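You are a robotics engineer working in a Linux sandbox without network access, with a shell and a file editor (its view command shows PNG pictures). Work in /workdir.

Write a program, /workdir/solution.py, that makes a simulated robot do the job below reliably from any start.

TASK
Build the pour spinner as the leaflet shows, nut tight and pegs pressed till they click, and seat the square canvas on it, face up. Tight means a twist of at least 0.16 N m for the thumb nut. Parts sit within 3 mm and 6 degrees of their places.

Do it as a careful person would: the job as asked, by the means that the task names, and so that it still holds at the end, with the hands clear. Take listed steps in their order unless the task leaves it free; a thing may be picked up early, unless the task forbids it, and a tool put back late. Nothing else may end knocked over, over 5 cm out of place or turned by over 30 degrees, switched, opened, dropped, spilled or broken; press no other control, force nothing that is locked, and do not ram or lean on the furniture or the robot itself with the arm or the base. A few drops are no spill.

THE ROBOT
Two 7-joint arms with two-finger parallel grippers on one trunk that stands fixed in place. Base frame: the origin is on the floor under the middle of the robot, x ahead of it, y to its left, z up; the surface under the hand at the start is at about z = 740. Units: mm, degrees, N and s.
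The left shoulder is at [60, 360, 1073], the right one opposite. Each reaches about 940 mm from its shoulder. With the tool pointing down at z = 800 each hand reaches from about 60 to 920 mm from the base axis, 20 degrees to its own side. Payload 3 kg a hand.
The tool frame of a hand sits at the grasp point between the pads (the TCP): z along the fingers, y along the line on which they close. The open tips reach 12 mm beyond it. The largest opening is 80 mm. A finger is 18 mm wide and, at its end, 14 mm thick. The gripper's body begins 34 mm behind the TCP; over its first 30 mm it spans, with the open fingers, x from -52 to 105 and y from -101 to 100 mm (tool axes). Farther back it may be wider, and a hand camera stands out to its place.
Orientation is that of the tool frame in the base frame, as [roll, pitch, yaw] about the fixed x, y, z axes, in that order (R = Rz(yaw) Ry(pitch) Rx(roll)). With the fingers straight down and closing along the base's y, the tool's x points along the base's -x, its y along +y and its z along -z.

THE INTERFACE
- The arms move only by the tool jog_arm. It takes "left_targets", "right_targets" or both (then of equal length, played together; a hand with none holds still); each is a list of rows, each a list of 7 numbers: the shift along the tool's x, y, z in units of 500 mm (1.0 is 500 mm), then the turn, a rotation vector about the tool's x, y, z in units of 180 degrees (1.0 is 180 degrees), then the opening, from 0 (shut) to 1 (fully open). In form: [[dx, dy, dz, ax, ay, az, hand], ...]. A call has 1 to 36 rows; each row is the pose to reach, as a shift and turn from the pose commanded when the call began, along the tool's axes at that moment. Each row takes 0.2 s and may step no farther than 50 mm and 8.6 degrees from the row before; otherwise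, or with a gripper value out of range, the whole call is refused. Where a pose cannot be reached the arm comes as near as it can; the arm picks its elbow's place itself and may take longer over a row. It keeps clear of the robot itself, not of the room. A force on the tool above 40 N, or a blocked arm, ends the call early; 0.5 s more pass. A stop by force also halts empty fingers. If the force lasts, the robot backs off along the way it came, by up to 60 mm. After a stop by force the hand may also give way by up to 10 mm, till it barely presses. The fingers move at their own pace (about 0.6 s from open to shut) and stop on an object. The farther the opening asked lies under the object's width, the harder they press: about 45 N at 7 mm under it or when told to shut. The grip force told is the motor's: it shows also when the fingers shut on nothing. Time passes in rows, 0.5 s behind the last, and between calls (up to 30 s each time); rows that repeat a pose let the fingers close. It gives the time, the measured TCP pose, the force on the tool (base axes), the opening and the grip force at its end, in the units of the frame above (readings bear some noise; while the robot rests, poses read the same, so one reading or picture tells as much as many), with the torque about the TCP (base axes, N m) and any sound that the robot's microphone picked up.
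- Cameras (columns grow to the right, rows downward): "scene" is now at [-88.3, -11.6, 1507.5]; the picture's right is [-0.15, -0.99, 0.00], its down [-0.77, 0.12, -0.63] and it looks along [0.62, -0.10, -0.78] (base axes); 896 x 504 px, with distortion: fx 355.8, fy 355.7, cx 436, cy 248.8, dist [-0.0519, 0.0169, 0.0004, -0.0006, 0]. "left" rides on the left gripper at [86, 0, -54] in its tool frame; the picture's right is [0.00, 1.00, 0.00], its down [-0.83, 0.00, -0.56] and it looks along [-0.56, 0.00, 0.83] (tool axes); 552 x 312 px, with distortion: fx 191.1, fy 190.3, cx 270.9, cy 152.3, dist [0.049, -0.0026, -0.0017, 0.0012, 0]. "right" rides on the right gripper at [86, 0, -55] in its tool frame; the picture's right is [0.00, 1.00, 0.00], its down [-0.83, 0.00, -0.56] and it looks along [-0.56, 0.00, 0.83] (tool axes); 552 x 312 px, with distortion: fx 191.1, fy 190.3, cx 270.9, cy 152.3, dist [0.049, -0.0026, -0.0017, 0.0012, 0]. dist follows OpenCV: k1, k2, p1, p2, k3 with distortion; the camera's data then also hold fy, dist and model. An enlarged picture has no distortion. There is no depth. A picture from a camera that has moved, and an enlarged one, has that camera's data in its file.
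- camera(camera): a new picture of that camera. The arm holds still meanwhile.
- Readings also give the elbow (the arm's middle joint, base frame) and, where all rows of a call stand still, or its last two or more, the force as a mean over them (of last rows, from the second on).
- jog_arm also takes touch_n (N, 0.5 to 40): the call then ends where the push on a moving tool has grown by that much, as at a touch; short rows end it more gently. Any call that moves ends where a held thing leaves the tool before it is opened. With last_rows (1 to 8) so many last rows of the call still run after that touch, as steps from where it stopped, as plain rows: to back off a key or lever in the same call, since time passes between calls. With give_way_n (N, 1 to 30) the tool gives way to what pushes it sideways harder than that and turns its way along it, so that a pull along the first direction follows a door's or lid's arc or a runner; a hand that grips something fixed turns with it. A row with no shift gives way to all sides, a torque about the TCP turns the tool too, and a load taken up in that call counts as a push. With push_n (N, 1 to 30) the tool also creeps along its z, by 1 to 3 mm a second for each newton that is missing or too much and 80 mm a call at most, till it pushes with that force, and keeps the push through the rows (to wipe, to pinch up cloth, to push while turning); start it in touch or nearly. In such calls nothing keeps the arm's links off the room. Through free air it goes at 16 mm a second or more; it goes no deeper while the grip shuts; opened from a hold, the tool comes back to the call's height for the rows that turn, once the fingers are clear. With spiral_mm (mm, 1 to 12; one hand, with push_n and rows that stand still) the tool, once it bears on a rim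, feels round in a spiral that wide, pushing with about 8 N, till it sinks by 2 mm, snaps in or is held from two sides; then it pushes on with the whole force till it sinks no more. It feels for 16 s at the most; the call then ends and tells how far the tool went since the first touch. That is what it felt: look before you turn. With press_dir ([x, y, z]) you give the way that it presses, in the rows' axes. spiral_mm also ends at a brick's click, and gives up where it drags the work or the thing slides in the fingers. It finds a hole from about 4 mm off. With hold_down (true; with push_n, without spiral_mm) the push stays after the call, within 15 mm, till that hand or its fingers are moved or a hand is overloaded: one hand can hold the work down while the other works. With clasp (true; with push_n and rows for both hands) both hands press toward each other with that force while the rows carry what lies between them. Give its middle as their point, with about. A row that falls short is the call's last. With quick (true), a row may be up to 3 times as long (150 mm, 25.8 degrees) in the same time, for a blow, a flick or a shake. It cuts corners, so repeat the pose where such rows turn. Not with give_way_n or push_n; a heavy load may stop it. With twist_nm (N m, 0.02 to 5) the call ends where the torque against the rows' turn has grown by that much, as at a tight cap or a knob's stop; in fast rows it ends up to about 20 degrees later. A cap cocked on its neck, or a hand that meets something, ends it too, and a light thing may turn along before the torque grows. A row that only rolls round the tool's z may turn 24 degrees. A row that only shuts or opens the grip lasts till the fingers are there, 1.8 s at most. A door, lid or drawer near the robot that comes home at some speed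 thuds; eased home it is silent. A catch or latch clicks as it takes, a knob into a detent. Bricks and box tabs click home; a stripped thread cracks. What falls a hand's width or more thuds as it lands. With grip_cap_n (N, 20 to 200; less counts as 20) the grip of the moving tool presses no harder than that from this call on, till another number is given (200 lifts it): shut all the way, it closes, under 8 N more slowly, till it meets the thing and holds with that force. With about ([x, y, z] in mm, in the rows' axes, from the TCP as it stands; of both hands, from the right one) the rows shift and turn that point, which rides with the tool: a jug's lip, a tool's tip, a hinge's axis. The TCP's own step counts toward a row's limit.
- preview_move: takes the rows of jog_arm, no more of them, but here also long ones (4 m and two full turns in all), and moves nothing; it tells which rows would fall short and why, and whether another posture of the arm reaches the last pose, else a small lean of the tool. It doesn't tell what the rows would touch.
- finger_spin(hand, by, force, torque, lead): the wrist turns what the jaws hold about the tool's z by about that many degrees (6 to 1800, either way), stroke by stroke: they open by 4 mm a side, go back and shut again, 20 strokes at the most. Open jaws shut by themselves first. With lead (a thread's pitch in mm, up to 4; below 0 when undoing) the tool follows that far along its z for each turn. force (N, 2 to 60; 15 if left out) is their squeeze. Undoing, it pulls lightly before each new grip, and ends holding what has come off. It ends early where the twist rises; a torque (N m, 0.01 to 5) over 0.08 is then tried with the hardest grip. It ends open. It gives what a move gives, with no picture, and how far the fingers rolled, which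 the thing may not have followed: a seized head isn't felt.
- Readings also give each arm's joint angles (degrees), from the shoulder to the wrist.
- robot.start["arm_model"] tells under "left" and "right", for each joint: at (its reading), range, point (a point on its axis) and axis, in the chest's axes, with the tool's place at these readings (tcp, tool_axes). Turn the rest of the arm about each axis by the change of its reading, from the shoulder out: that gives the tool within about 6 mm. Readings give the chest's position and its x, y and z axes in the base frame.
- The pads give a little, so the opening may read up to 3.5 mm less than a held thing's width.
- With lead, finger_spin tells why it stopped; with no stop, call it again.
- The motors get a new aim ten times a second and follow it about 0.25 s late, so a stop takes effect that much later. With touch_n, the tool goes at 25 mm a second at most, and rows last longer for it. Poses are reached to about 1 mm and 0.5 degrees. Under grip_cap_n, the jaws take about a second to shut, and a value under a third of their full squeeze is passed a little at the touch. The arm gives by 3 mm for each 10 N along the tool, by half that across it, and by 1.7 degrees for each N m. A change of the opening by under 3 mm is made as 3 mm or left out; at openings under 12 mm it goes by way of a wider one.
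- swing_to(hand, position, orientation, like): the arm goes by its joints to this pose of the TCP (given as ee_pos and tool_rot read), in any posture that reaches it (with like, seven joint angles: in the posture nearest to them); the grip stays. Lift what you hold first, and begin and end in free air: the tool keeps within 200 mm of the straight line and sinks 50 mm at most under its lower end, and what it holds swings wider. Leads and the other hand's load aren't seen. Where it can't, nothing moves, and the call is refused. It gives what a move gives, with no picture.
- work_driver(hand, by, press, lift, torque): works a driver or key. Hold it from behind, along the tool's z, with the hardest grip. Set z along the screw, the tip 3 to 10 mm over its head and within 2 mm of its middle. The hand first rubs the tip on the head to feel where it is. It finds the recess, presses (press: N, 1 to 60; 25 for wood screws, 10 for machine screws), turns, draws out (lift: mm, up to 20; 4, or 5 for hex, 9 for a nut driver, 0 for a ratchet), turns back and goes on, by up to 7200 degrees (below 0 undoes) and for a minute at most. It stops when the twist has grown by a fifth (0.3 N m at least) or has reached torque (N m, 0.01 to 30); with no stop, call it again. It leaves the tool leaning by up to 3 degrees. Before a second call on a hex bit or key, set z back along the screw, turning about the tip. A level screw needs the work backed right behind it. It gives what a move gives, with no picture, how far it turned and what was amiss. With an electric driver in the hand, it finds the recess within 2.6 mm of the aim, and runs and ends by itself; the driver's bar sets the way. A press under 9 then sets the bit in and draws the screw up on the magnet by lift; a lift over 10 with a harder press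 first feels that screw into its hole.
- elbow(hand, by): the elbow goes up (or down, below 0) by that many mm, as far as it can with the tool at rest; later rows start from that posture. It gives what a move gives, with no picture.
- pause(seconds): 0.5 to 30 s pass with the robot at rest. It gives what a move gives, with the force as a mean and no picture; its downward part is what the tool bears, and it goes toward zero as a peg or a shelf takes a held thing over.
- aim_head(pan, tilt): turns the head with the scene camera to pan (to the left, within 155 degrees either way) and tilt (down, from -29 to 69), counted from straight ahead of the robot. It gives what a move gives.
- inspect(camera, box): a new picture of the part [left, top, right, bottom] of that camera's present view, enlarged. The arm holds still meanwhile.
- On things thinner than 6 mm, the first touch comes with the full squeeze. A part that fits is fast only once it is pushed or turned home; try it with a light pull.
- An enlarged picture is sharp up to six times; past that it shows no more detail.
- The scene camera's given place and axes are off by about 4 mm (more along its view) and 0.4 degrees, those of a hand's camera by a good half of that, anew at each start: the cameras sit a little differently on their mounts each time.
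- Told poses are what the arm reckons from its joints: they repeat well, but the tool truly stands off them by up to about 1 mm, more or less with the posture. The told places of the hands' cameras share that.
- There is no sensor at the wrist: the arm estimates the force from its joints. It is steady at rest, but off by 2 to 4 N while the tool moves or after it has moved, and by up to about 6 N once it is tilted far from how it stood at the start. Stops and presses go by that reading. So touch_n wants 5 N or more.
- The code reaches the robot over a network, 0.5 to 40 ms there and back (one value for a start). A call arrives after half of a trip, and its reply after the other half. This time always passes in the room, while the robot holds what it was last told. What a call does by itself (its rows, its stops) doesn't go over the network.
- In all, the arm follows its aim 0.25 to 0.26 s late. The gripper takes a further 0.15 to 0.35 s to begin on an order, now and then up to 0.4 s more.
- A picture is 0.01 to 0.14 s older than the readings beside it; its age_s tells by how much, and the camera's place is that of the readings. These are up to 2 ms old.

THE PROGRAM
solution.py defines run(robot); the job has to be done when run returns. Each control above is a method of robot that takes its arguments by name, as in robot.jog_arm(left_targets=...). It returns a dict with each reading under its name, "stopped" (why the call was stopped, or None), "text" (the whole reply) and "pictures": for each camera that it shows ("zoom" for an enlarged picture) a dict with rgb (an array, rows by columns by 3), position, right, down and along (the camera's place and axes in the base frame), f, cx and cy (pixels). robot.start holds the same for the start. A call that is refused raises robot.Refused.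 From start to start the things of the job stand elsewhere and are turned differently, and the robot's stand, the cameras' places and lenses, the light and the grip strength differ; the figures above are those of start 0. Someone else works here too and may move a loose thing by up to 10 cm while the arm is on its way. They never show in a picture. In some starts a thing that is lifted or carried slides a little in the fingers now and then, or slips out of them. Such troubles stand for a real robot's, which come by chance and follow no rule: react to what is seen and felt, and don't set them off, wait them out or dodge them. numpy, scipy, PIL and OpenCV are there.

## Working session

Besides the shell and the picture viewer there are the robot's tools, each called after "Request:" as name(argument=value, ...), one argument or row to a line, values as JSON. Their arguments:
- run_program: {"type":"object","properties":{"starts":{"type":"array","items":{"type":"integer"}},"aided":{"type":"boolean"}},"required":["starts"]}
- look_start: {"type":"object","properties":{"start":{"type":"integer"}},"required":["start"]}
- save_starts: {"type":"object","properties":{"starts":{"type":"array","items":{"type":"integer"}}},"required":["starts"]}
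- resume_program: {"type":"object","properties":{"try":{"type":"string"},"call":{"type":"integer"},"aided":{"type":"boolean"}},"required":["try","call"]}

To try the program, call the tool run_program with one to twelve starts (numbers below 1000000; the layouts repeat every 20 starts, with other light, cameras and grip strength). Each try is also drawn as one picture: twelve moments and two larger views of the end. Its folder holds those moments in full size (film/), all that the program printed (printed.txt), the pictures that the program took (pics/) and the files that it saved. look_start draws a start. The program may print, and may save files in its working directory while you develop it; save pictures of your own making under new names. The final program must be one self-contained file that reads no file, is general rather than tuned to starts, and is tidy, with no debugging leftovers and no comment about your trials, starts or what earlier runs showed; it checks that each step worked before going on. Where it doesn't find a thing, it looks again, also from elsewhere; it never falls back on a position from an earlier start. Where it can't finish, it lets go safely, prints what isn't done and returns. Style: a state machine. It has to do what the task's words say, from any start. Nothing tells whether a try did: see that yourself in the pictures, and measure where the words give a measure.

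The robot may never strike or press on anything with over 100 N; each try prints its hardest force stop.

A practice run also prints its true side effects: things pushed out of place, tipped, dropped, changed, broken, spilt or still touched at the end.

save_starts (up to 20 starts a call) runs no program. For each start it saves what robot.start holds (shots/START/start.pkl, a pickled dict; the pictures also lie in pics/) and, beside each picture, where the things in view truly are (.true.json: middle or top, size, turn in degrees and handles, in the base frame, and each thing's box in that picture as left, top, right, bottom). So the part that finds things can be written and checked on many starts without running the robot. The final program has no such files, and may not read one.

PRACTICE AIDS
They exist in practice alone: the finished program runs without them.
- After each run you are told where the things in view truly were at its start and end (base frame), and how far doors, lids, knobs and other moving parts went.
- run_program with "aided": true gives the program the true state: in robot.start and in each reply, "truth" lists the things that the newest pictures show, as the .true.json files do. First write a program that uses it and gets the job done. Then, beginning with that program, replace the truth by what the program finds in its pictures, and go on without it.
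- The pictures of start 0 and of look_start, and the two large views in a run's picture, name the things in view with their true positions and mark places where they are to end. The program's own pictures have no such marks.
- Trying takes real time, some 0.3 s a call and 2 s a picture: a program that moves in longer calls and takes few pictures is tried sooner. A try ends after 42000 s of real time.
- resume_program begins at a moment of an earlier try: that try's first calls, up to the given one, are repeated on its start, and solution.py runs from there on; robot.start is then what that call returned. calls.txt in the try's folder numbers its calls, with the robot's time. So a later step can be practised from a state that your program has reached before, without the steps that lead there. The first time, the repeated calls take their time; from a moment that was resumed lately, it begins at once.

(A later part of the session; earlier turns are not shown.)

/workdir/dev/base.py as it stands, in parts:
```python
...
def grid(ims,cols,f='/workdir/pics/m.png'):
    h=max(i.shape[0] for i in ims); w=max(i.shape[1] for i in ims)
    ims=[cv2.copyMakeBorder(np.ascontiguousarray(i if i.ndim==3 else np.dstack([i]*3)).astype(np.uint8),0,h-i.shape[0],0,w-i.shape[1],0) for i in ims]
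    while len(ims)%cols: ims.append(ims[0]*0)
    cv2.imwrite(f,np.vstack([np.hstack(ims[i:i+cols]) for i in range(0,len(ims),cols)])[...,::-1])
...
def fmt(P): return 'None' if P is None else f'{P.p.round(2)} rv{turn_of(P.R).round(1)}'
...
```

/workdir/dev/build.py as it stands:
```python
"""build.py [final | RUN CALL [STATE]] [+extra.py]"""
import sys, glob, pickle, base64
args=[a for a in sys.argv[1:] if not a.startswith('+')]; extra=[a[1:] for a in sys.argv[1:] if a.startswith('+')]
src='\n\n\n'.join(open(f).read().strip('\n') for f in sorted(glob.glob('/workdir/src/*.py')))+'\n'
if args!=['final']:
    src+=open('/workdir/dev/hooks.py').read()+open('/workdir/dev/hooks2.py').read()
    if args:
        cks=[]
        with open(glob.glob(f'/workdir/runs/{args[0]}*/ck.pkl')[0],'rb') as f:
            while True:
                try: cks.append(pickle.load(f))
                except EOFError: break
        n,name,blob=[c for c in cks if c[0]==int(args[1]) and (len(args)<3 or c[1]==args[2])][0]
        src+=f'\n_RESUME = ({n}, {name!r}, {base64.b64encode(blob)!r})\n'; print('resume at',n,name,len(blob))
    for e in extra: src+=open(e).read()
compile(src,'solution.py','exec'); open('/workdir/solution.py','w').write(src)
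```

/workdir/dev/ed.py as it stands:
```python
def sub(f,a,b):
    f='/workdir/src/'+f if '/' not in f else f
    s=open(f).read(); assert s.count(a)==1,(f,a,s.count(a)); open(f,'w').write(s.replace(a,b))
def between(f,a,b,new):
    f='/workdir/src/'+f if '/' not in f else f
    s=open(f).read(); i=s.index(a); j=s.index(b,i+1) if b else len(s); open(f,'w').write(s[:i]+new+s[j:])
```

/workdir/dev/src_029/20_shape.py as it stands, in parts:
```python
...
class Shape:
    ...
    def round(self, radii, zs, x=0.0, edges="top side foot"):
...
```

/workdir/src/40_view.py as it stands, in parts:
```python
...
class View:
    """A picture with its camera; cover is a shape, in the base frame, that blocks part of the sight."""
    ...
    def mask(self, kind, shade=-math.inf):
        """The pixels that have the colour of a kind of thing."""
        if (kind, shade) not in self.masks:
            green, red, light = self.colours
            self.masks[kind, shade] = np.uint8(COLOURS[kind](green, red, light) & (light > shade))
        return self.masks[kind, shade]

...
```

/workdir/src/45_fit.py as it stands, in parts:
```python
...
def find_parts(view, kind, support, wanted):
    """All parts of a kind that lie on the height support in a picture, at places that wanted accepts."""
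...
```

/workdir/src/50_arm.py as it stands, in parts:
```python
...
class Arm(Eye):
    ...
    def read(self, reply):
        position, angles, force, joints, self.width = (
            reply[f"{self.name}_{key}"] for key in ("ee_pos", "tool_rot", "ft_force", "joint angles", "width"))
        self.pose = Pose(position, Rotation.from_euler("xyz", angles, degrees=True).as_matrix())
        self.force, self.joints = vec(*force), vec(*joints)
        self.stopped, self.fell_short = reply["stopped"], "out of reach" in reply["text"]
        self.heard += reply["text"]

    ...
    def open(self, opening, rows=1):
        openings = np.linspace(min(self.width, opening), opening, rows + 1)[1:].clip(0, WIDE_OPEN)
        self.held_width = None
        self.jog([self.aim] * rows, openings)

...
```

```bash
cd /workdir && sed -n 1,280p src/70_job.py
```

```text
# ------------------------------------------------------------------ the job

PALM_DEPTH, SAME_GRASP = 34.0, 20.0
NUT_TORQUES = (0.27, 0.27, 0.27, 0.24, 0.22, 0.2, 0.2, 0.2)
GRIPPED_PRESS, FULL_PRESS, ROUND_SPIKE = 22, 33, 13.0
AIM_SPREAD = (0, 0, 0.4, -0.4, 0, 0.8, -0.8)
MOVES_PER_STEP = 120


class State(Enum):
    SURVEY = auto()
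    NEXT_STEP = auto()
    APPROACH = auto()
    GRASP = auto()
    SET_DOWN = auto()
    OFFER = auto()
    INSERT = auto()
    SCREW_DOWN = auto()
    PRESS_HOME = auto()
    LIFT_OFF = auto()
    LET_GO = auto()
    CHECK = auto()
    REFASTEN = auto()
    TAKE_CANVAS = auto()
    SEAT_CANVAS = auto()
    CHECK_CANVAS = auto()
    RECOVER = auto()
    REVIEW = auto()
    SEARCH = auto()
    EXAMINE = auto()
    MAKE_ROOM = auto()
    FINISH = auto()


class Builder(Worker):
    """The state machine. Each state is the method of the same name, and returns the state to go on with."""

    def __init__(self, robot):
        super().__init__(robot)
        self.plan = self.trouble = None
        self.moves, self.misses, self.fastened = 0, 0, False
        self.shifted, self.clues, self.failed_grasps = [], [], []

    def run(self, state):
        """Whatever goes wrong in a state leads to the recovery. A step that takes too many moves ends the job."""
        while state is not State.FINISH and self.moves < MOVES_PER_STEP:
            self.moves += 1
            try:
                state = getattr(self, state.name.lower())()
            except Exception as trouble:
                self.trouble, state = trouble, State.RECOVER
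        self.finish()

    # -------------------------------------------------------------- taking a part

    def survey(self):
        for arm in self.arms:
            arm.move(arm.aim.at_height(arm.parking.p[2]), arm.parking)
        for pan in (None, -25, 10):
            if pan is not None:
                self.robot.aim_head(pan=pan, tilt=48)
            seen = find_flat(self.head.look_wide(), "base", BENCH_GUESS)
            if seen.score > 0.7:
                break
        else:
            raise Trouble("the base is not to be seen")
        views = self.overlook(seen.pose.p)
        self.bench = Bench(level(refine(SHAPES["base"], seen.pose, views[-1:], ROUND_ON_SUPPORT, reach=20).pose.p))
        base = level(self.measure_base())
        self.head.agree(level(seen.pose.p), base)
        self.bench = bench = Bench(base)
        self.park()
        views.insert(0, self.work_area())
        heights = carve_heights(views, bench.z)
        leaflet = refine(SHAPES["leaflet"], find_leaflet(heights, base).pose, views, ON_SUPPORT, reach=10).pose
        seen = best_fit(find_flat(view, "canvas", bench.z + REST_TOP) for view in views)
        if seen.score < 0.77:
            raise Trouble("the canvas is not to be seen")
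        canvas = refine(SHAPES["canvas"], seen.pose, views, ON_SUPPORT, reach=6).pose
        bench.leaflet, bench.rest = Thing("leaflet", leaflet), Thing("rest", canvas.at_height(bench.z))
        bench.loose.append(Thing("canvas", canvas))
        self.take_stock(views)
        bench.set_clutter(heights)
        return State.NEXT_STEP

    def in_the_way(self):
        """Small parts that the finished cross would keep the hand from."""
        base = self.bench.base.pose.p
        cross = [Thing("blue arm", level(base + UP * SEATS["canvas"], yaw)) for yaw in (45, -45)]
        return [part for part in self.bench.loose
                if part.kind in FASTENERS and part not in self.shifted and norm(part.middle - base) < 215
                and all(cost > 1 for cost, *_ in Planner(self.bench, part, self.fitter, cross).grasps())]

    def choose(self, part):
        """Plans a grasp. It favours the one that the hand hovers over, and shuns those that were tried in vain."""
        def dislike(grasp):
            elsewhere = max(grasp.raised(HOVER).gap(self.arm.aim)) > SAME_GRASP
            return 4 * elsewhere + 8 * sum(max(grasp.gap(tried)) < SAME_GRASP for tried in self.failed_grasps)

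        shift = part.stray or part.kind != STEPS[self.step]
        return Planner(self.bench, part, self.fitter).plan(self.arms, shift, dislike)

    def next_step(self):
        if self.step == len(STEPS):
            return State.FINISH
        kind = STEPS[self.step]
        parts = (kind == "blue arm" and self.in_the_way()) or self.bench.stock(kind)
        if not parts:
            return State.SEARCH
        if kind == "canvas":
            self.part = parts[0]
            return State.TAKE_CANVAS

        def effort(part):
            plan = self.choose(part)
            return (not part.stray, part.pose.tilt > 4, plan.cost) if plan else (math.inf,)

        self.part = min(parts, key=effort)
        return State.APPROACH

    def approach(self):
        """Hovers over the part and looks at it again, for it may have been moved."""
        part = self.part
        self.plan = first = self.choose(part)
        if first is None:
            return State.MAKE_ROOM if part.stray else self.doubt(part)
        self.use(first.arm)
        self.travel(first.grasp.backed(first.tuck).raised(HOVER), first.width + JAW_PLAY)
        view = self.look_at(part.corners, 18)
        something_there = colour_share([view], part.kind, part.pose) > 0.4
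        if part.stray:
            return State.GRASP
        pose = self.locate(part, view)
        if pose is None and something_there:
            return self.doubt(part)
        if pose is None:
            self.empty_places.append(part.middle)
            return State.SEARCH
        part.pose = pose
        self.plan = self.choose(part)
        if self.plan and self.plan.arm is self.arm and max(self.plan.grasp.gap(first.grasp)) < SAME_GRASP:
            return State.GRASP
        self.failed_grasps.append(first.grasp)
        return State.APPROACH

    def grasp(self):
        arm, part, grasp, width = self.arm, self.part, self.plan.grasp, self.plan.width
        entry = grasp.backed(self.plan.tuck)
        self.failed_grasps.append(grasp)
        arm.opening = min(width + JAW_PLAY, WIDE_OPEN)
        arm.move(entry.raised(HOVER), entry.raised(32), step=15)
        if arm.feel(entry, grasp, step=3 if part.stray else 5, force=8) > 3 + 2 * part.stray:
            raise Trouble("the fingers met something on their way down")
        arm.grip(*((width / 3, width + 8) if part.stray else (width - 5, width + 3)))
        self.failed_grasps.pop()
        self.grip, self.fastened = Pose(arm.pose.p, grasp.R).inv() @ part.pose, False
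        if not part.stray:
            self.withdraw()
        elif not self.ease_up(HOVER, self.plan.tuck):
            raise Trouble(f"the {part.kind} is caught")
        return State.OFFER if self.plan.release is None else State.SET_DOWN

    def set_down(self):
        """Sets the held part down in the open, as upright as can be, or lays the canvas back on its rest."""
        arm, part, bench = self.arm, self.part, self.bench
        if part.kind == "canvas":
            self.lay_canvas(edges_of(bench.rest.pose.raised(REST_TOP)), bench.rest.corners, bench.terrain(part))
            return State.NEXT_STEP
        _, release = Planner(bench, part, self.fitter).release(arm, arm.joints, arm.aim, self.grip, round(arm.width))
        if release is None:
            raise Trouble("there is no room to set the part down")
        self.travel(release.raised(26))
        arm.feel(release, step=3)
        part.pose, part.stray = arm.pose @ self.grip, False
        arm.open(round(arm.width) + 2 * JAW_PLAY, rows=3)
        if part.pose.tilt < 35:
            part.pose = level(part.pose.p, part.pose.yaw).at_height(bench.z)
        self.withdraw()
        self.shifted.append(part)
        return State.NEXT_STEP if part.corners[:, 2].min() < bench.z + 10 else State.SEARCH

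    # -------------------------------------------------------------- fitting it

    @property
    def pin_top(self):
        return SEATS["peg"] + STUD_HEIGHT if self.part.kind == "peg" else SPINDLE_TOP

    def offer(self):
        """Holds the part over its pin, and measures both."""
        kind, taken = self.part.kind, self.grip
        if kind in ("peg", *ARMS):
            self.seat = self.free_seats(kind)[0]
            self.travel(self.holding_at(self.pin_top + 22) @ Pose((0, 45 * (kind == "blue arm"), 0)))
            self.look_at_cross()
        self.seat = self.free_seats(kind)[0]
        self.travel(self.holding_at(self.pin_top + 22))
        held = (self.arm.pose @ self.grip)(self.part.shape.corners.clip(-35, 35))
        view = self.arm.look_at(np.vstack([held, self.seat.at_height(self.bench.z + SPINDLE_SHOULDER).p]), 14)
        if not self.measure_grip(view) or taken.gap(self.grip)[1] > (4 if kind in FASTENERS else 12):
            return State.SET_DOWN
        if kind in FASTENERS and not self.measure_pin(view) and kind == "peg":
            return self.missed()
        return State.INSERT

    def missed(self):
        self.misses += 1
        if self.misses % 4 == 0:
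            raise Trouble(f"the {self.part.kind} does not find its pin")
        return State.OFFER

    def insert(self):
        """Leads the part onto its pin. The palm keeps the ring from being led home; it slides the last bit."""
        arm, kind = self.arm, self.part.kind
        aside = Pose((AIM_SPREAD[self.misses % len(AIM_SPREAD)], 0, 0))
        arm.home_in(self.holding_at(self.pin_top + 1.2) @ aside, self.grip.p, 0.25 if kind in FASTENERS else 0.45)
        arm.heard = ""
        depth = max(SEATS[kind] - 1, SPINDLE_TOP + 2.5 - PALM_DEPTH - self.grip.p[2])
        self.lower_to(depth)
        if kind == "peg":
            return State.PRESS_HOME
        entered = SPINDLE_TOP - 2 if kind == "nut" else depth + 3.5
        for radius in (2.5, 2.5, 3.5, 2.5):
            if self.height_held() > entered:
                arm.rub(radius)
                self.lower_to(depth)
        if self.height_held() > entered:
            return State.LIFT_OFF
        return State.SCREW_DOWN if kind == "nut" else State.LET_GO

    def screw_down(self):
        """The nut is tight when the twist rises at the thread's end. An earlier rise has to come twice in a row."""
        turned, rose_before = 0.0, False
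        for torque in NUT_TORQUES:
            rolled, rose = self.arm.spin(1800, force=15, torque=torque)
            turned += rolled
            if self.height_held() < SEATS["nut"] - 6:
                break
            if rose and (rose_before or turned > THREAD_DEGREES):
                self.fastened = True
                return State.LET_GO
            rose_before = rose
        raise Trouble("the nut did not come tight")

    def press_home(self):
        """Pushes the peg till it is heard to snap in. The cross tips a little, and the hand leans with it."""
        arm, axis, start = self.arm, self.bench.base.pose.p, self.arm.aim
        lean = turn(2.0 * unit(np.cross(UP, self.seat.p - axis)))
        limit = GRIPPED_PRESS if arm.held_width else FULL_PRESS
        arm.jog([start.turned(lean, self.seat.p).raised(-3)] * 2)
        for _ in range(14):
            snapped = "snap" in arm.heard
            arm.jog([arm.aim.raised(-depth) for depth in (1, 2, 2.5 + 1.5 * snapped)])
            beside_hole = arm.force[2] > 9 and self.height_held() > SEATS["peg"] + 1.5
            if snapped or beside_hole or arm.stopped or norm(arm.force) > limit:
                break
        arm.follow([start], 3)
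        self.fastened = "snap" in arm.heard
        if not self.fastened:
            return State.LIFT_OFF if beside_hole and arm.held_width else State.LET_GO
        arm.follow([self.holding_at(SEATS["peg"])], 2)
        self.swing(-wrap(bearing(self.seat.p - axis) - 45, 90))
        return State.LET_GO

    def lift_off(self):
        """Takes the part back up, to aim anew. One that holds on to its pin is left there."""
        self.arm.jog([self.arm.aim.raised(3)])
        if not self.ease_up(self.pin_top + 8 - self.height_held()):
            self.arm.jog([self.arm.aim.raised(-4)])
            return State.LET_GO
        self.arm.settle()
        return self.missed()

    def let_go(self):
        self.part.pose = self.arm.pose @ self.grip
        self.arm.open(WIDTHS[self.part.kind] + JAW_PLAY)
        self.withdraw(self.bench.z + 135 - self.arm.aim.p[2])
        self.arm.settle()
        return State.CHECK
```

```bash
cd /workdir && sed -n 281,540p src/70_job.py
```

```text
    def check(self):
        """Looks whether the part sits on its pin, and how high. The spinner may have swung meanwhile."""
        part, axis = self.part, self.bench.base.pose.p
        seat = level(self.seat.p, part.pose.yaw)
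        view = self.look_at(seat(part.shape.corners), 12)
        guesses = [seat.turned(turn(UP * swung), axis).raised(rise)
                   for rise, swung in product(range(0, 16, 3), (0, -2, 2, -4, 4, -6, 6))]
        fit = refine_any(part.shape, guesses, [view], ON_PIN, enough=0.7)
        if part.kind == "peg" and fit.score > 0.5:
            self.follow_swing(wrap(bearing(fit.pose.p - axis) - bearing(seat.p - axis)))
        offset = fit.pose.p - self.seat.p
        if fit.score < 0.5 or norm(offset[:2]) > 4 or colour_share([view], part.kind, fit.pose) < 0.5:
            raise Trouble(f"the {part.kind} does not sit on its pin")
        part.pose, home = level(fit.pose.p, fit.pose.yaw), offset[2] < 3
        if part.kind in FASTENERS and not (home and self.fastened):
            return State.REFASTEN
        if not home:
            part.stray = True
            return State.APPROACH
        part.pose = level(self.seat.p, fit.pose.yaw)
        return self.step_done()

    def refasten(self):
        """Returns to a part that is on its pin but not fast: round the nut, or onto the shoulder of the peg."""
        arm, is_nut, height = self.arm, self.part.kind == "nut", self.part.pose.p[2] - self.bench.z
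        self.seat = level(self.part.pose.p, self.seat.yaw).at_height(self.seat.p[2])
        self.grip = Pose(UP * (FINGERTIP + (2 if is_nut else PEG_BODY)), fingers_down(0)).inv()
        self.travel(self.holding_at(height + 25), WIDTHS["nut"] + JAW_PLAY if is_nut else ROUND_SPIKE)
        arm.home_in(self.holding_at(height + 14), self.grip.p, 0.45)
        arm.heard = ""
        self.lower_to(height if is_nut else SEATS["peg"] - 1)
        if is_nut and self.fastened:
            arm.spin(-720, force=30)
        return State.SCREW_DOWN if is_nut else State.PRESS_HOME

    def step_done(self):
        self.bench.loose.remove(self.part)
        self.bench.fitted.append(self.part)
        self.step, self.moves, self.misses, self.fastened = self.step + 1, 0, 0, False
        self.empty_places, self.failed_grasps = [], []
        return State.NEXT_STEP

    # -------------------------------------------------------------- the canvas

    def take_canvas(self):
        """A canvas that has strayed from its rest is laid back on it first, so that the cross can be seen."""
        arm, bench, canvas = self.fitter, self.bench, self.part
        self.use(arm)
        if not canvas.stray:
            self.measure_spinner()
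            if abs(wrap(self.drift(), 90)) > 5:
                self.turn_cross(-wrap(self.drift(), 90))
                return State.TAKE_CANVAS
            self.measure_canvas(canvas)
        options = [Scoop(cost + abs(along - 9) / 5 + flip / 15 + 4 * slant, frame, edge_hold(along, flip), slant)
                   for cost, frame in edges_of(canvas.pose)
                   for along, flip, slant in product((9, -9, 22, -22, 36, -36, 62, -62), (0, 180), (0, 0.8))]
        support = canvas if canvas.stray else bench.rest
        self.plan = way = plan_scoop(arm, options, support.corners, bench.terrain(canvas))
        off_centre = not canvas.stray and norm((canvas.pose.p - bench.rest.pose.p)[:2]) > 12
        if way is None or (way.cost > DETOUR_COST and off_centre and canvas not in self.shifted):
            return State.MAKE_ROOM
        self.travel(way.beside.raised(30), WIDE_OPEN)
        if not canvas.stray:
            self.calibrate_head()
        if arm.feel(way.beside, way.under, step=5, force=10) > 3 or arm.feel(way.pinch, step=5, force=12) > 3:
            raise Trouble("the hand met something at the canvas")
        arm.jog([arm.aim] * 8, np.linspace(WIDE_OPEN, CANVAS_THICKNESS + 2, 8))
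        arm.grip(CANVAS_THICKNESS - 5, CANVAS_THICKNESS + 3)
        self.grip = way.hold.inv()
        if canvas.corners[:, 2].min() < bench.z + REST_TOP - 8:
            arm.feel(arm.aim.backed(30), step=5, force=10)
        self.withdraw(30)
        return State.SET_DOWN if canvas.stray or abs(way.hold.p[1]) > 40 else State.SEAT_CANVAS

    def lay_canvas(self, places, support, terrain):
        """Lays the canvas down, far side first, in the handiest of several poses, or else back where it was."""
        arm, canvas, hold = self.arm, self.part, self.plan.hold
        way = plan_scoop(arm, [Scoop(cost, frame, hold) for cost, frame in places], support, terrain) or self.plan
        tipped = way.pinch @ hold.inv()
        self.travel(tipped.raised(22) @ self.grip.inv())
        canvas.pose = arm.pose @ self.grip
        views = [arm.look_wide(), self.head.look_at(canvas.corners, 25)]
        guesses = [arm.pose @ Pose(UP * out, turn((0, twist, 0))) @ self.grip
                   for twist, out in product((0, -4, 4, -8, 8, -14, 14), (4, 10))]
        fit = refine_any(canvas.shape, guesses, views, (9, 1.5, 9, 2, 9, 1), axes=arm.pose.R, reach=6)
        self.grip = arm.pose.inv() @ fit.pose
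        pinch = tipped @ self.grip.inv()
        arm.move(pinch.raised(13), step=8)
        arm.settle()
        arm.feel(pinch.raised(11), pinch, step=2, force=5)
        arm.open(WIDE_OPEN, rows=10)
        canvas.pose, canvas.stray = way.canvas, False
        arm.feel(way.under, way.beside, step=5, force=10)
        self.withdraw(40)

    def seat_canvas(self):
        self.seat = self.free_seats("canvas")[0]
        pegs = shape_of(thing for thing in self.bench.fitted if thing.kind == "peg")
        self.lay_canvas([(0, self.seat)], pegs.corners, self.bench.ground(self.part))
        return State.CHECK_CANVAS

    def check_canvas(self):
        """The canvas lies level and low enough only with all four pegs in the corners of its frame."""
        self.measure_canvas(self.part)
        if norm(self.part.pose.p - self.seat.p) < 3 and self.part.pose.tilt < 1.5:
            return self.step_done()
        self.part.stray = True
        return State.TAKE_CANVAS

    # -------------------------------------------------------------- setbacks and the end

    def free_hand(self):
        """Opens the hand and draws it back along its fingers, if there is room for that, then up."""
        arm = self.arm
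        at_canvas = isinstance(self.plan, Scoop) and arm.aim.tilt < 170
        arm.open(WIDE_OPEN if at_canvas else round(arm.width) + 4 + JAW_PLAY * bool(arm.held_width))
        arm.settle()
        if self.bench.terrain(self.part).lift(arm.aim.backed(33)(hand_cloud(round(arm.width))), 0) < 3:
            arm.feel(arm.aim.backed(33), step=5, force=12)
        self.withdraw(max(0.0, self.bench.z + 135 - arm.aim.p[2]))

    def recover(self):
        if self.bench is None or self.bench.rest is None:
            return State.SURVEY
        if self.arm.held_width and self.ease_up(20):
            self.set_down()
        else:
            self.free_hand()
        return State.REVIEW

    def review(self):
        """After a setback, neither the spinner nor the part need be where they were."""
        if STEPS[self.step:] == ("canvas",):
            self.bench.loose.clear()
            return State.SEARCH
        self.measure_spinner()
        return self.doubt(self.part) if self.part in self.bench.loose and self.bench.rides(self.part) else State.SEARCH

    def doubt(self, part):
        self.bench.loose.remove(part)
        self.clues = [part]
        return State.EXAMINE

    def search(self):
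        """Looks with the head, then with both hands, and at last for a part's colour and in the hidden corners."""
        bench, base = self.bench, self.bench.base.pose.p
        self.withdraw(max(0.0, bench.z + 220 - self.arm.aim.p[2]))
        self.park()
        views = [self.work_area()]
        self.take_stock(views)
        if self.missing():
            views += self.overlook(base)
            self.take_stock(views)
        if not self.missing():
            return State.NEXT_STEP
        kind = self.missing()[0]
        bulk = Bulk(views, kind, max(shades(kind)[:2]), bench.lookalikes(kind), base + AREA_START, base + AREA_END, 6)
        nooks = [self.free_seats(kind)[0].p] + [base + 70 * heading(yaw) + UP * 20 for yaw in range(0, 360, 90)]
        nooks += [bench.rest.pose(80 * heading(yaw) + UP * 12) for yaw in range(0, 360, 60)]
        self.clues = [Thing(kind, Pose(place - SHAPES[kind].middle))
                      for place in bulk.clumps(bench.vacant)[:4] + nooks if self.worth_a_look(place)]
        if self.clues:
            return State.EXAMINE
        self.trouble = f"a {kind} is not to be found"
        self.moves += MOVES_PER_STEP // 3
        self.empty_places.clear()
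        return State.NEXT_STEP

    def examine(self):
        """Looks from all sides at a place where a part may lie askew."""
        bench, clue = self.bench, self.clues.pop(0)
        views = self.look_round(clue.middle, clue.shape.radius)
        kind, fit = clue.kind, views and self.identify(clue, views)
        if not views or fit.score < (0.5 if kind in GREY_KINDS else 0.42):
            self.empty_places.append(clue.middle)
            return State.EXAMINE if self.clues else State.SEARCH
        self.part = part = Thing(kind, fit.pose, stray=True)
        bench.loose.append(part)
        if kind in ("ring", "canvas") and part.pose.tilt > 90:
            part.pose = part.pose.turned(turn(180 * part.pose.R[:, 0]), part.middle)
        for seat in self.free_seats(kind) if kind == STEPS[self.step] else []:
            if norm((part.pose.p - seat.p)[:2]) < 4 and abs(part.pose.p[2] - seat.p[2]) < 15 and part.pose.tilt < 8:
                return self.check_again(seat)
        if kind == "canvas":
            part.stray = part.pose.tilt > 2 or abs(part.pose.p[2] - bench.z - REST_TOP) > 3
            for view in views:
                view.cover = shape_of([part])
            with suppress(Trouble):
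                self.measure_cross(views)
        return State.NEXT_STEP

    def check_again(self, seat):
        self.seat = seat
        if self.part.kind == "canvas":
            return State.CHECK_CANVAS
        self.use(self.fitter)
        self.travel(Pose(seat.p, fingers_down(seat.yaw)).at_height(self.bench.z + 135))
        return State.CHECK

    def pushes(self):
        """What to push, by which bearings and lengths, to free the part. A canvas over it goes aside first."""
        part, rest = self.part, self.bench.rest.pose
        home = (rest.p - part.middle) * (1, 1, 0)
        if part.kind == "canvas":
            yield part, bearing(home) + vec(0, -20, 20), [norm(home)]
            return
        for canvas in self.bench.stock("canvas"):
            way = rest.R[:, 1] * np.sign(home @ rest.R[:, 1])
            length = REST_HALF_WIDTH - 10 - (canvas.pose.p - rest.p) @ way
            if length > 6 and np.abs(canvas.pose.inv()(part.middle)).max() < CANVAS_HALF + 25:
                yield canvas, [bearing(way)], [length]
        yield part, rest.yaw + np.arange(0, 360, 22.5), (50, 110)

    def make_room(self):
        """For a part that the hand cannot get round: turns the cross, or pushes the part or the canvas away."""
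        bench, offset = self.bench, self.part.middle - self.bench.base.pose.p
        if bench.cross and norm(offset[:2]) < 150:
            angle = wrap(bearing(offset) - bench.cross[0].pose.yaw - 45, 90)
            if abs(angle) > 8 and offset[2] < SEATS["blue arm"]:
                self.turn_cross(angle)
                return State.NEXT_STEP
        for thing, yaws, lengths in self.pushes():
            if stroke := Planner(bench, thing, self.fitter).stroke(self.arms, yaws, lengths):
                self.push(thing, stroke)
                if thing is not self.part:
                    self.measure_canvas(thing)
                return self.doubt(self.part)
        self.trouble = f"the hand cannot get at a {self.part.kind}"
        self.shifted.append(self.part)
        self.moves += MOVES_PER_STEP // 4
        return State.SEARCH if self.part.kind == STEPS[self.step] else State.NEXT_STEP

    def finish(self):
        if self.step < len(STEPS):
            print(f"Not fitted: {', '.join(STEPS[self.step:])}. Last trouble: {self.trouble}.")
        for last_move in (self.put_back, self.lower_and_open, self.park) if self.bench else ():
            with suppress(Trouble, self.robot.Refused):
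                last_move()

    def put_back(self):
        if self.arm.held_width:
            self.recover()

    def lower_and_open(self):
        if self.arm.held_width:
            self.arm.feel(self.arm.aim.at_height(self.bench.z))
            self.free_hand()


def run(robot):
    Builder(robot).run(State.SURVEY)
```

```bash
cd /workdir && ls runs/029_start10/pics | head -60 && cat runs/029_start10/pics/040_zoom.json; nproc
```

```text
000_left.json
000_left.png
000_right.json
000_right.png
000_scene.json
000_scene.png
004_scene.json
004_scene.png
009_zoom.json
009_zoom.png
010_left.json
010_left.png
013_left.json
013_left.png
018_zoom.json
018_zoom.png
019_right.json
019_right.png
023_right.json
023_right.png
027_zoom.json
027_zoom.png
028_zoom.json
028_zoom.png
031_zoom.json
031_zoom.png
032_zoom.json
032_zoom.png
036_zoom.json
036_zoom.png
040_zoom.json
040_zoom.png
045_zoom.json
045_zoom.png
050_left.json
050_left.png
053_left.json
053_left.png
058_right.json
058_right.png
062_right.json
062_right.png
070_zoom.json
070_zoom.png
074_zoom.json
074_zoom.png
078_zoom.json
078_zoom.png
081_zoom.json
081_zoom.png
085_zoom.json
085_zoom.png
093_zoom.json
093_zoom.png
096_zoom.json
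096_zoom.png
100_zoom.json
100_zoom.png
103_zoom.json
103_zoom.png
{"position": [391.3, 187.4, 864.1], "right": [-0.254, 0.9672, -0.0004], "down": [0.8011, 0.2106, 0.5602], "along": [0.5419, 0.142, -0.8284], "f": 638.7, "cx": 274.5, "cy": 138.0, "age_s": 0.068}2
```

```bash
cd /workdir && (time timeout 560 python3 dev/e5.py) 2>&1 | tail -40
```

```text
locate ring 78 score [0.92 0.95 0.98] share [1. 1. 1. 1. 1.] benchpx [0.82 0.87]
   g -0.12 -0.12 -0.11 -0.11 -0.10 | r +0.04 +0.08 +0.10 +0.12 +0.27 | r-local +0.09 +0.10 +0.11 +0.11 +0.12 | l +0.25 +0.33 +0.47 +0.60 +0.75
locate hub 75 score [0.76 0.81 0.85] share [0.85 0.98 0.98 0.99 0.99] benchpx [0.58 0.75]
   g -0.14 -0.14 -0.13 -0.13 -0.12 | r -0.10 -0.09 -0.06 -0.04 +0.01 | r-local -0.08 -0.07 -0.05 -0.04 -0.02 | l -0.41 -0.31 -0.16 -0.01 +0.12
locate blue arm 74 score [0.74 0.9  0.93] share [0.79 0.79 0.81 0.82 0.83] benchpx [0.5  0.58]
   g -0.19 -0.19 -0.17 -0.13 -0.10 | r -1.12 -1.06 -0.94 -0.87 -0.87 | r-local -1.13 -1.08 -0.92 -0.86 -0.85 | l -0.46 -0.40 -0.24 -0.11 -0.08
locate orange arm 72 score [0.84 0.9  0.94] share [0.68 0.7  0.72 0.73 0.76] benchpx [0.57 0.65]
   g -0.16 -0.13 -0.07 -0.03 -0.00 | r +0.86 +0.93 +1.20 +1.33 +1.39 | r-local +0.87 +0.94 +1.20 +1.30 +1.34 | l -0.32 -0.27 -0.12 +0.04 +0.18
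locate nut 70 score [0.73 0.84 0.88] share [0.85 1.   1.   1.   1.  ] benchpx [0.49 0.84]
   g +0.15 +0.18 +0.23 +0.25 +0.26 | r +1.07 +1.14 +1.26 +1.30 +1.31 | r-local +1.08 +1.15 +1.26 +1.30 +1.31 | l -0.68 -0.47 -0.27 -0.12 +0.00
locate peg 73 score [0.84 0.94 0.98] share [0.94 0.96 0.97 0.98 0.99] benchpx [0.47 0.77]
   g -0.71 -0.70 -0.65 -0.58 -0.55 | r +1.02 +1.02 +1.12 +1.22 +1.32 | r-local +1.01 +1.03 +1.12 +1.21 +1.28 | l -1.05 -0.92 -0.59 -0.38 -0.23
check ring 75 score [0.88 0.9  0.92] share [0.99 1.   1.   1.   1.  ] benchpx [0.03 0.03]
   g -0.12 -0.12 -0.11 -0.11 -0.10 | r +0.04 +0.09 +0.10 +0.11 +0.18 | r-local +0.06 +0.07 +0.09 +0.11 +0.19 | l +0.24 +0.27 +0.38 +0.49 +0.58
check hub 74 score [0.79 0.81 0.85] share [0.88 0.97 0.99 0.99 0.99] benchpx [0.33 0.38]
   g -0.14 -0.14 -0.14 -0.13 -0.12 | r -0.11 -0.07 -0.06 -0.04 +0.02 | r-local -0.10 -0.07 -0.06 -0.04 +0.01 | l -0.34 -0.29 -0.17 -0.07 +0.02
check blue arm 72 score [0.81 0.84 0.87] share [0.95 0.95 0.96 0.96 0.96] benchpx [0.42 0.49]
   g -0.14 -0.14 -0.13 -0.11 -0.10 | r -1.17 -1.16 -1.11 -1.08 -1.06 | r-local -1.16 -1.15 -1.11 -1.07 -1.05 | l -0.55 -0.43 -0.31 -0.22 -0.15
check orange arm 70 score [0.78 0.84 0.9 ] share [0.96 0.96 0.96 0.97 0.97] benchpx [0.43 0.51]
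   g -0.08 -0.08 -0.06 -0.04 -0.02 | r +1.13 +1.17 +1.21 +1.25 +1.36 | r-local +1.12 +1.17 +1.21 +1.25 +1.32 | l -0.35 -0.29 -0.16 -0.02 +0.06
check nut 69 score [0.67 0.8  0.87] share [0.92 0.93 0.93 0.93 0.93] benchpx [0.21 0.3 ]
   g +0.22 +0.22 +0.23 +0.24 +0.24 | r +1.10 +1.17 +1.22 +1.26 +1.28 | r-local +1.10 +1.11 +1.22 +1.27 +1.28 | l -0.60 -0.28 -0.15 -0.01 +0.20
check peg 68 score [0.79 0.95 0.96] share [1. 1. 1. 1. 1.] benchpx [0.62 0.7 ]
   g -0.75 -0.70 -0.67 -0.66 -0.64 | r +1.08 +1.12 +1.16 +1.22 +1.43 | r-local +1.01 +1.13 +1.16 +1.22 +1.35 | l -0.77 -0.70 -0.60 -0.44 -0.34
bench g -0.01 -0.01 +0.00 +0.01 +0.02 r -0.08 -0.03 -0.01 +0.02 +0.17 l -0.30 -0.12 +0.07 +0.24 +0.38

real	0m19.610s
user	0m31.371s
sys	0m5.024s
```

```bash
cd /workdir && cat > dev/f1.py <<'EOF'
exec(open('/workdir/dev/base.py').read())
def load(run,name,tint):
    p=json.load(open(f'runs/{run}/pics/{name}.json')); p['rgb']=cv2.imread(f'runs/{run}/pics/{name}.png')[...,::-1]
    return View(p,bench_tint=np.array(tint))
if __name__=='__main__':
    ims=[]
    for n in ('040_zoom','070_zoom','074_zoom'):
        v=load('029_start10',n,[0.12,-0.09,4.77])
        g,r,l=v.colours
        print(n,v.mask('ring').mean(),v.mask('hub').mean(),[ (fmt(f.pose),round(f.score,2)) for f in find_parts(v,'ring',740.0,lambda p:True)])
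        ims+=[v.rgb,v.mask('ring')*255,v.mask('bench')*255]
    grid(ims,3)
EOF
python3 dev/f1.py
```

```text
040_zoom 0.11325051759834369 0.012175063262019784 [('[475.85 210.9  739.85] rv[-0.  0.  0.]', np.float64(0.98)), ('[475.85 210.9  739.85] rv[-0.  0.  0.]', np.float64(0.98))]
070_zoom 0.17461467678858983 0.0626984126984127 []
074_zoom 0.3761099608925696 0.18083735909822865 []
```

```bash
cd /workdir && (time timeout 560 python3 dev/c2.py go) 2>&1 | tail -24
```

```text
020_start20 428 peg 0 s=0.90 ('err', array([ 0.1,  0.4, -0.4]), 'tilt 90', 90) 8.9s
022_start62 110 peg 0 s=0.65 ('err', array([ 0.3,  0.1, -0.1]), 'tilt 90', 90) 4.9s
022_start62 144 peg 0 s=0.70 ('err', array([-0.3, -0.3, -0.5]), 'tilt 90', 90) 5.2s
022_start62 179 peg 0 s=0.84 ('err', array([58.5, 45. , -0.8]), 'tilt 90', 90) 9.3s
022_start62 179 peg 0 s=0.84 ('err', array([ 0.5,  0. , -0.8]), 'tilt 90', 90) 9.5s
022_start62 279 peg 0 s=0.81 ('err', array([ 0.6,  0.3, -0.6]), 'tilt 90', 90) 9.5s
022_start62 279 peg 0 s=0.81 ('err', array([-57.4, -44.7,  -0.6]), 'tilt 90', 90) 8.8s
022_start62 415 peg 0 s=0.82 ('err', array([-0.1, -0.3, -0.4]), 'tilt 90', 90) 4.4s
022_start63 54 ring 0 s=0.84 ('err', array([-0.2,  0.4,  0.3]), 'tilt 0', 0) 4.9s
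022_start63 261 ring 0 s=0.88 ('err', array([-0.4,  0.5,  0.3]), 'tilt 180', 0) 6.9s
022_start66 618 peg 0 s=0.92 ('err', array([0.2, 0.7, 0.8]), 'tilt 90', 90) 7.3s
022_start68 55 ring 0 s=0.89 ('err', array([-0.3, -0. ,  0.5]), 'tilt 0', 0) 5.3s
022_start68 480 ring 0 s=0.90 ('err', array([-0.4, -0.1,  0.7]), 'tilt 180', 0) 6.3s
022_start69 55 ring 0 s=0.88 ('err', array([-1.2,  0.4, -0.5]), 'tilt 179', 0) 6.7s

real	1m40.369s
user	1m42.834s
sys	0m0.827s
```

View /workdir/pics/m.png

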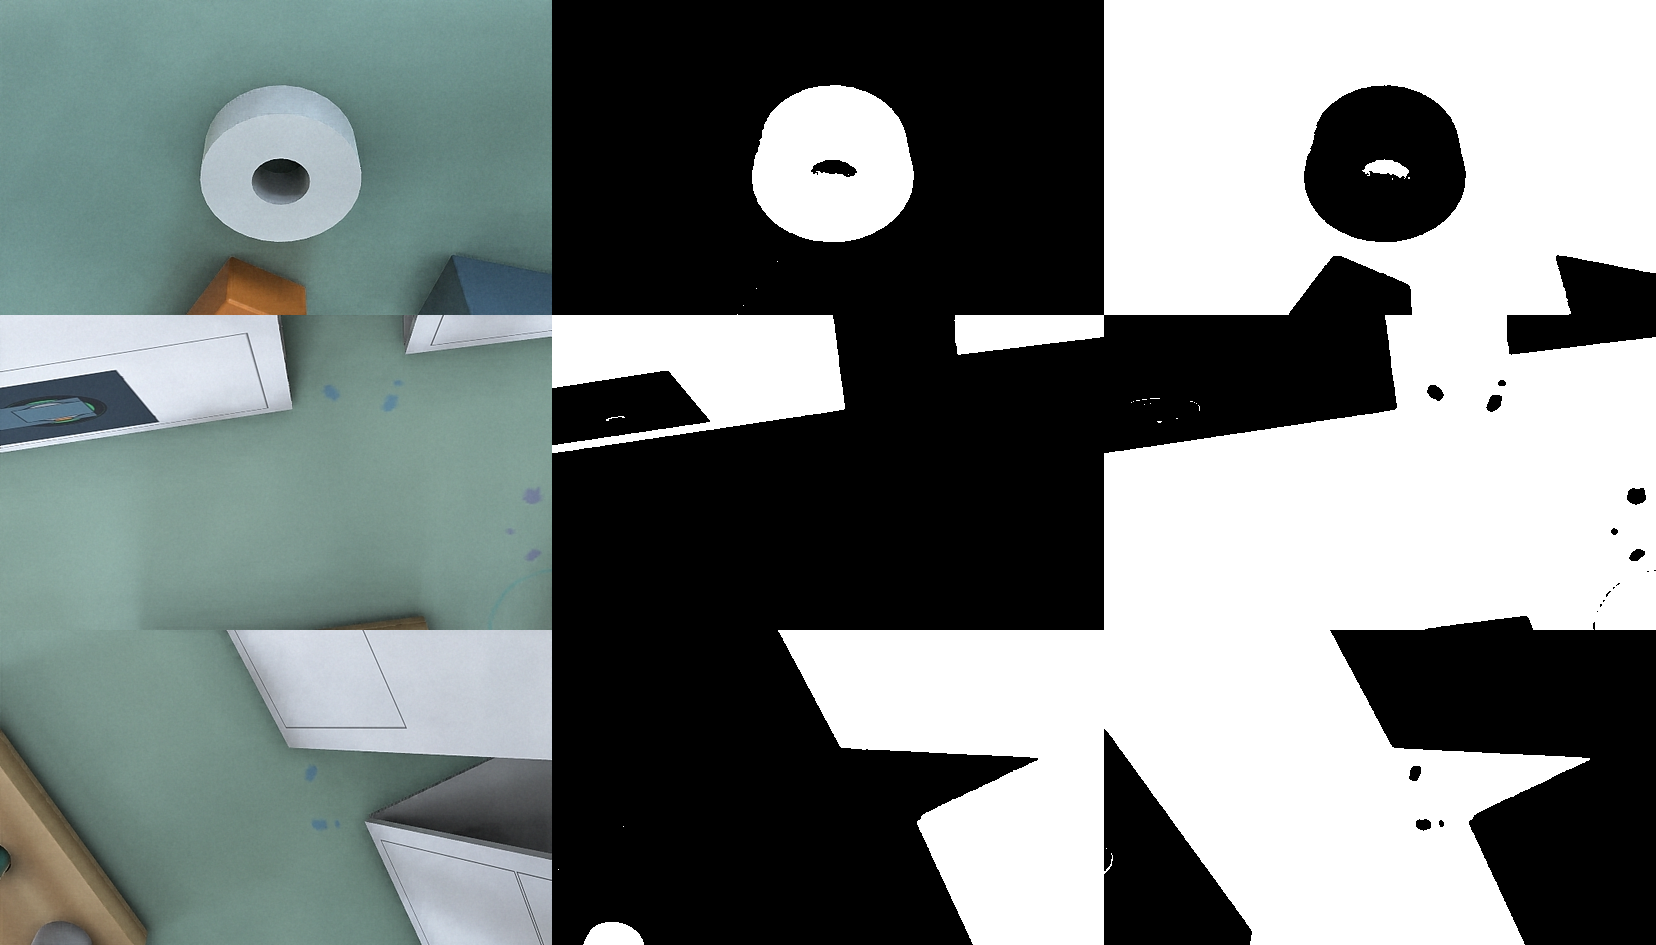

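```bash
cd /workdir && python3 dev/build.py
```

```text
(no output)
```

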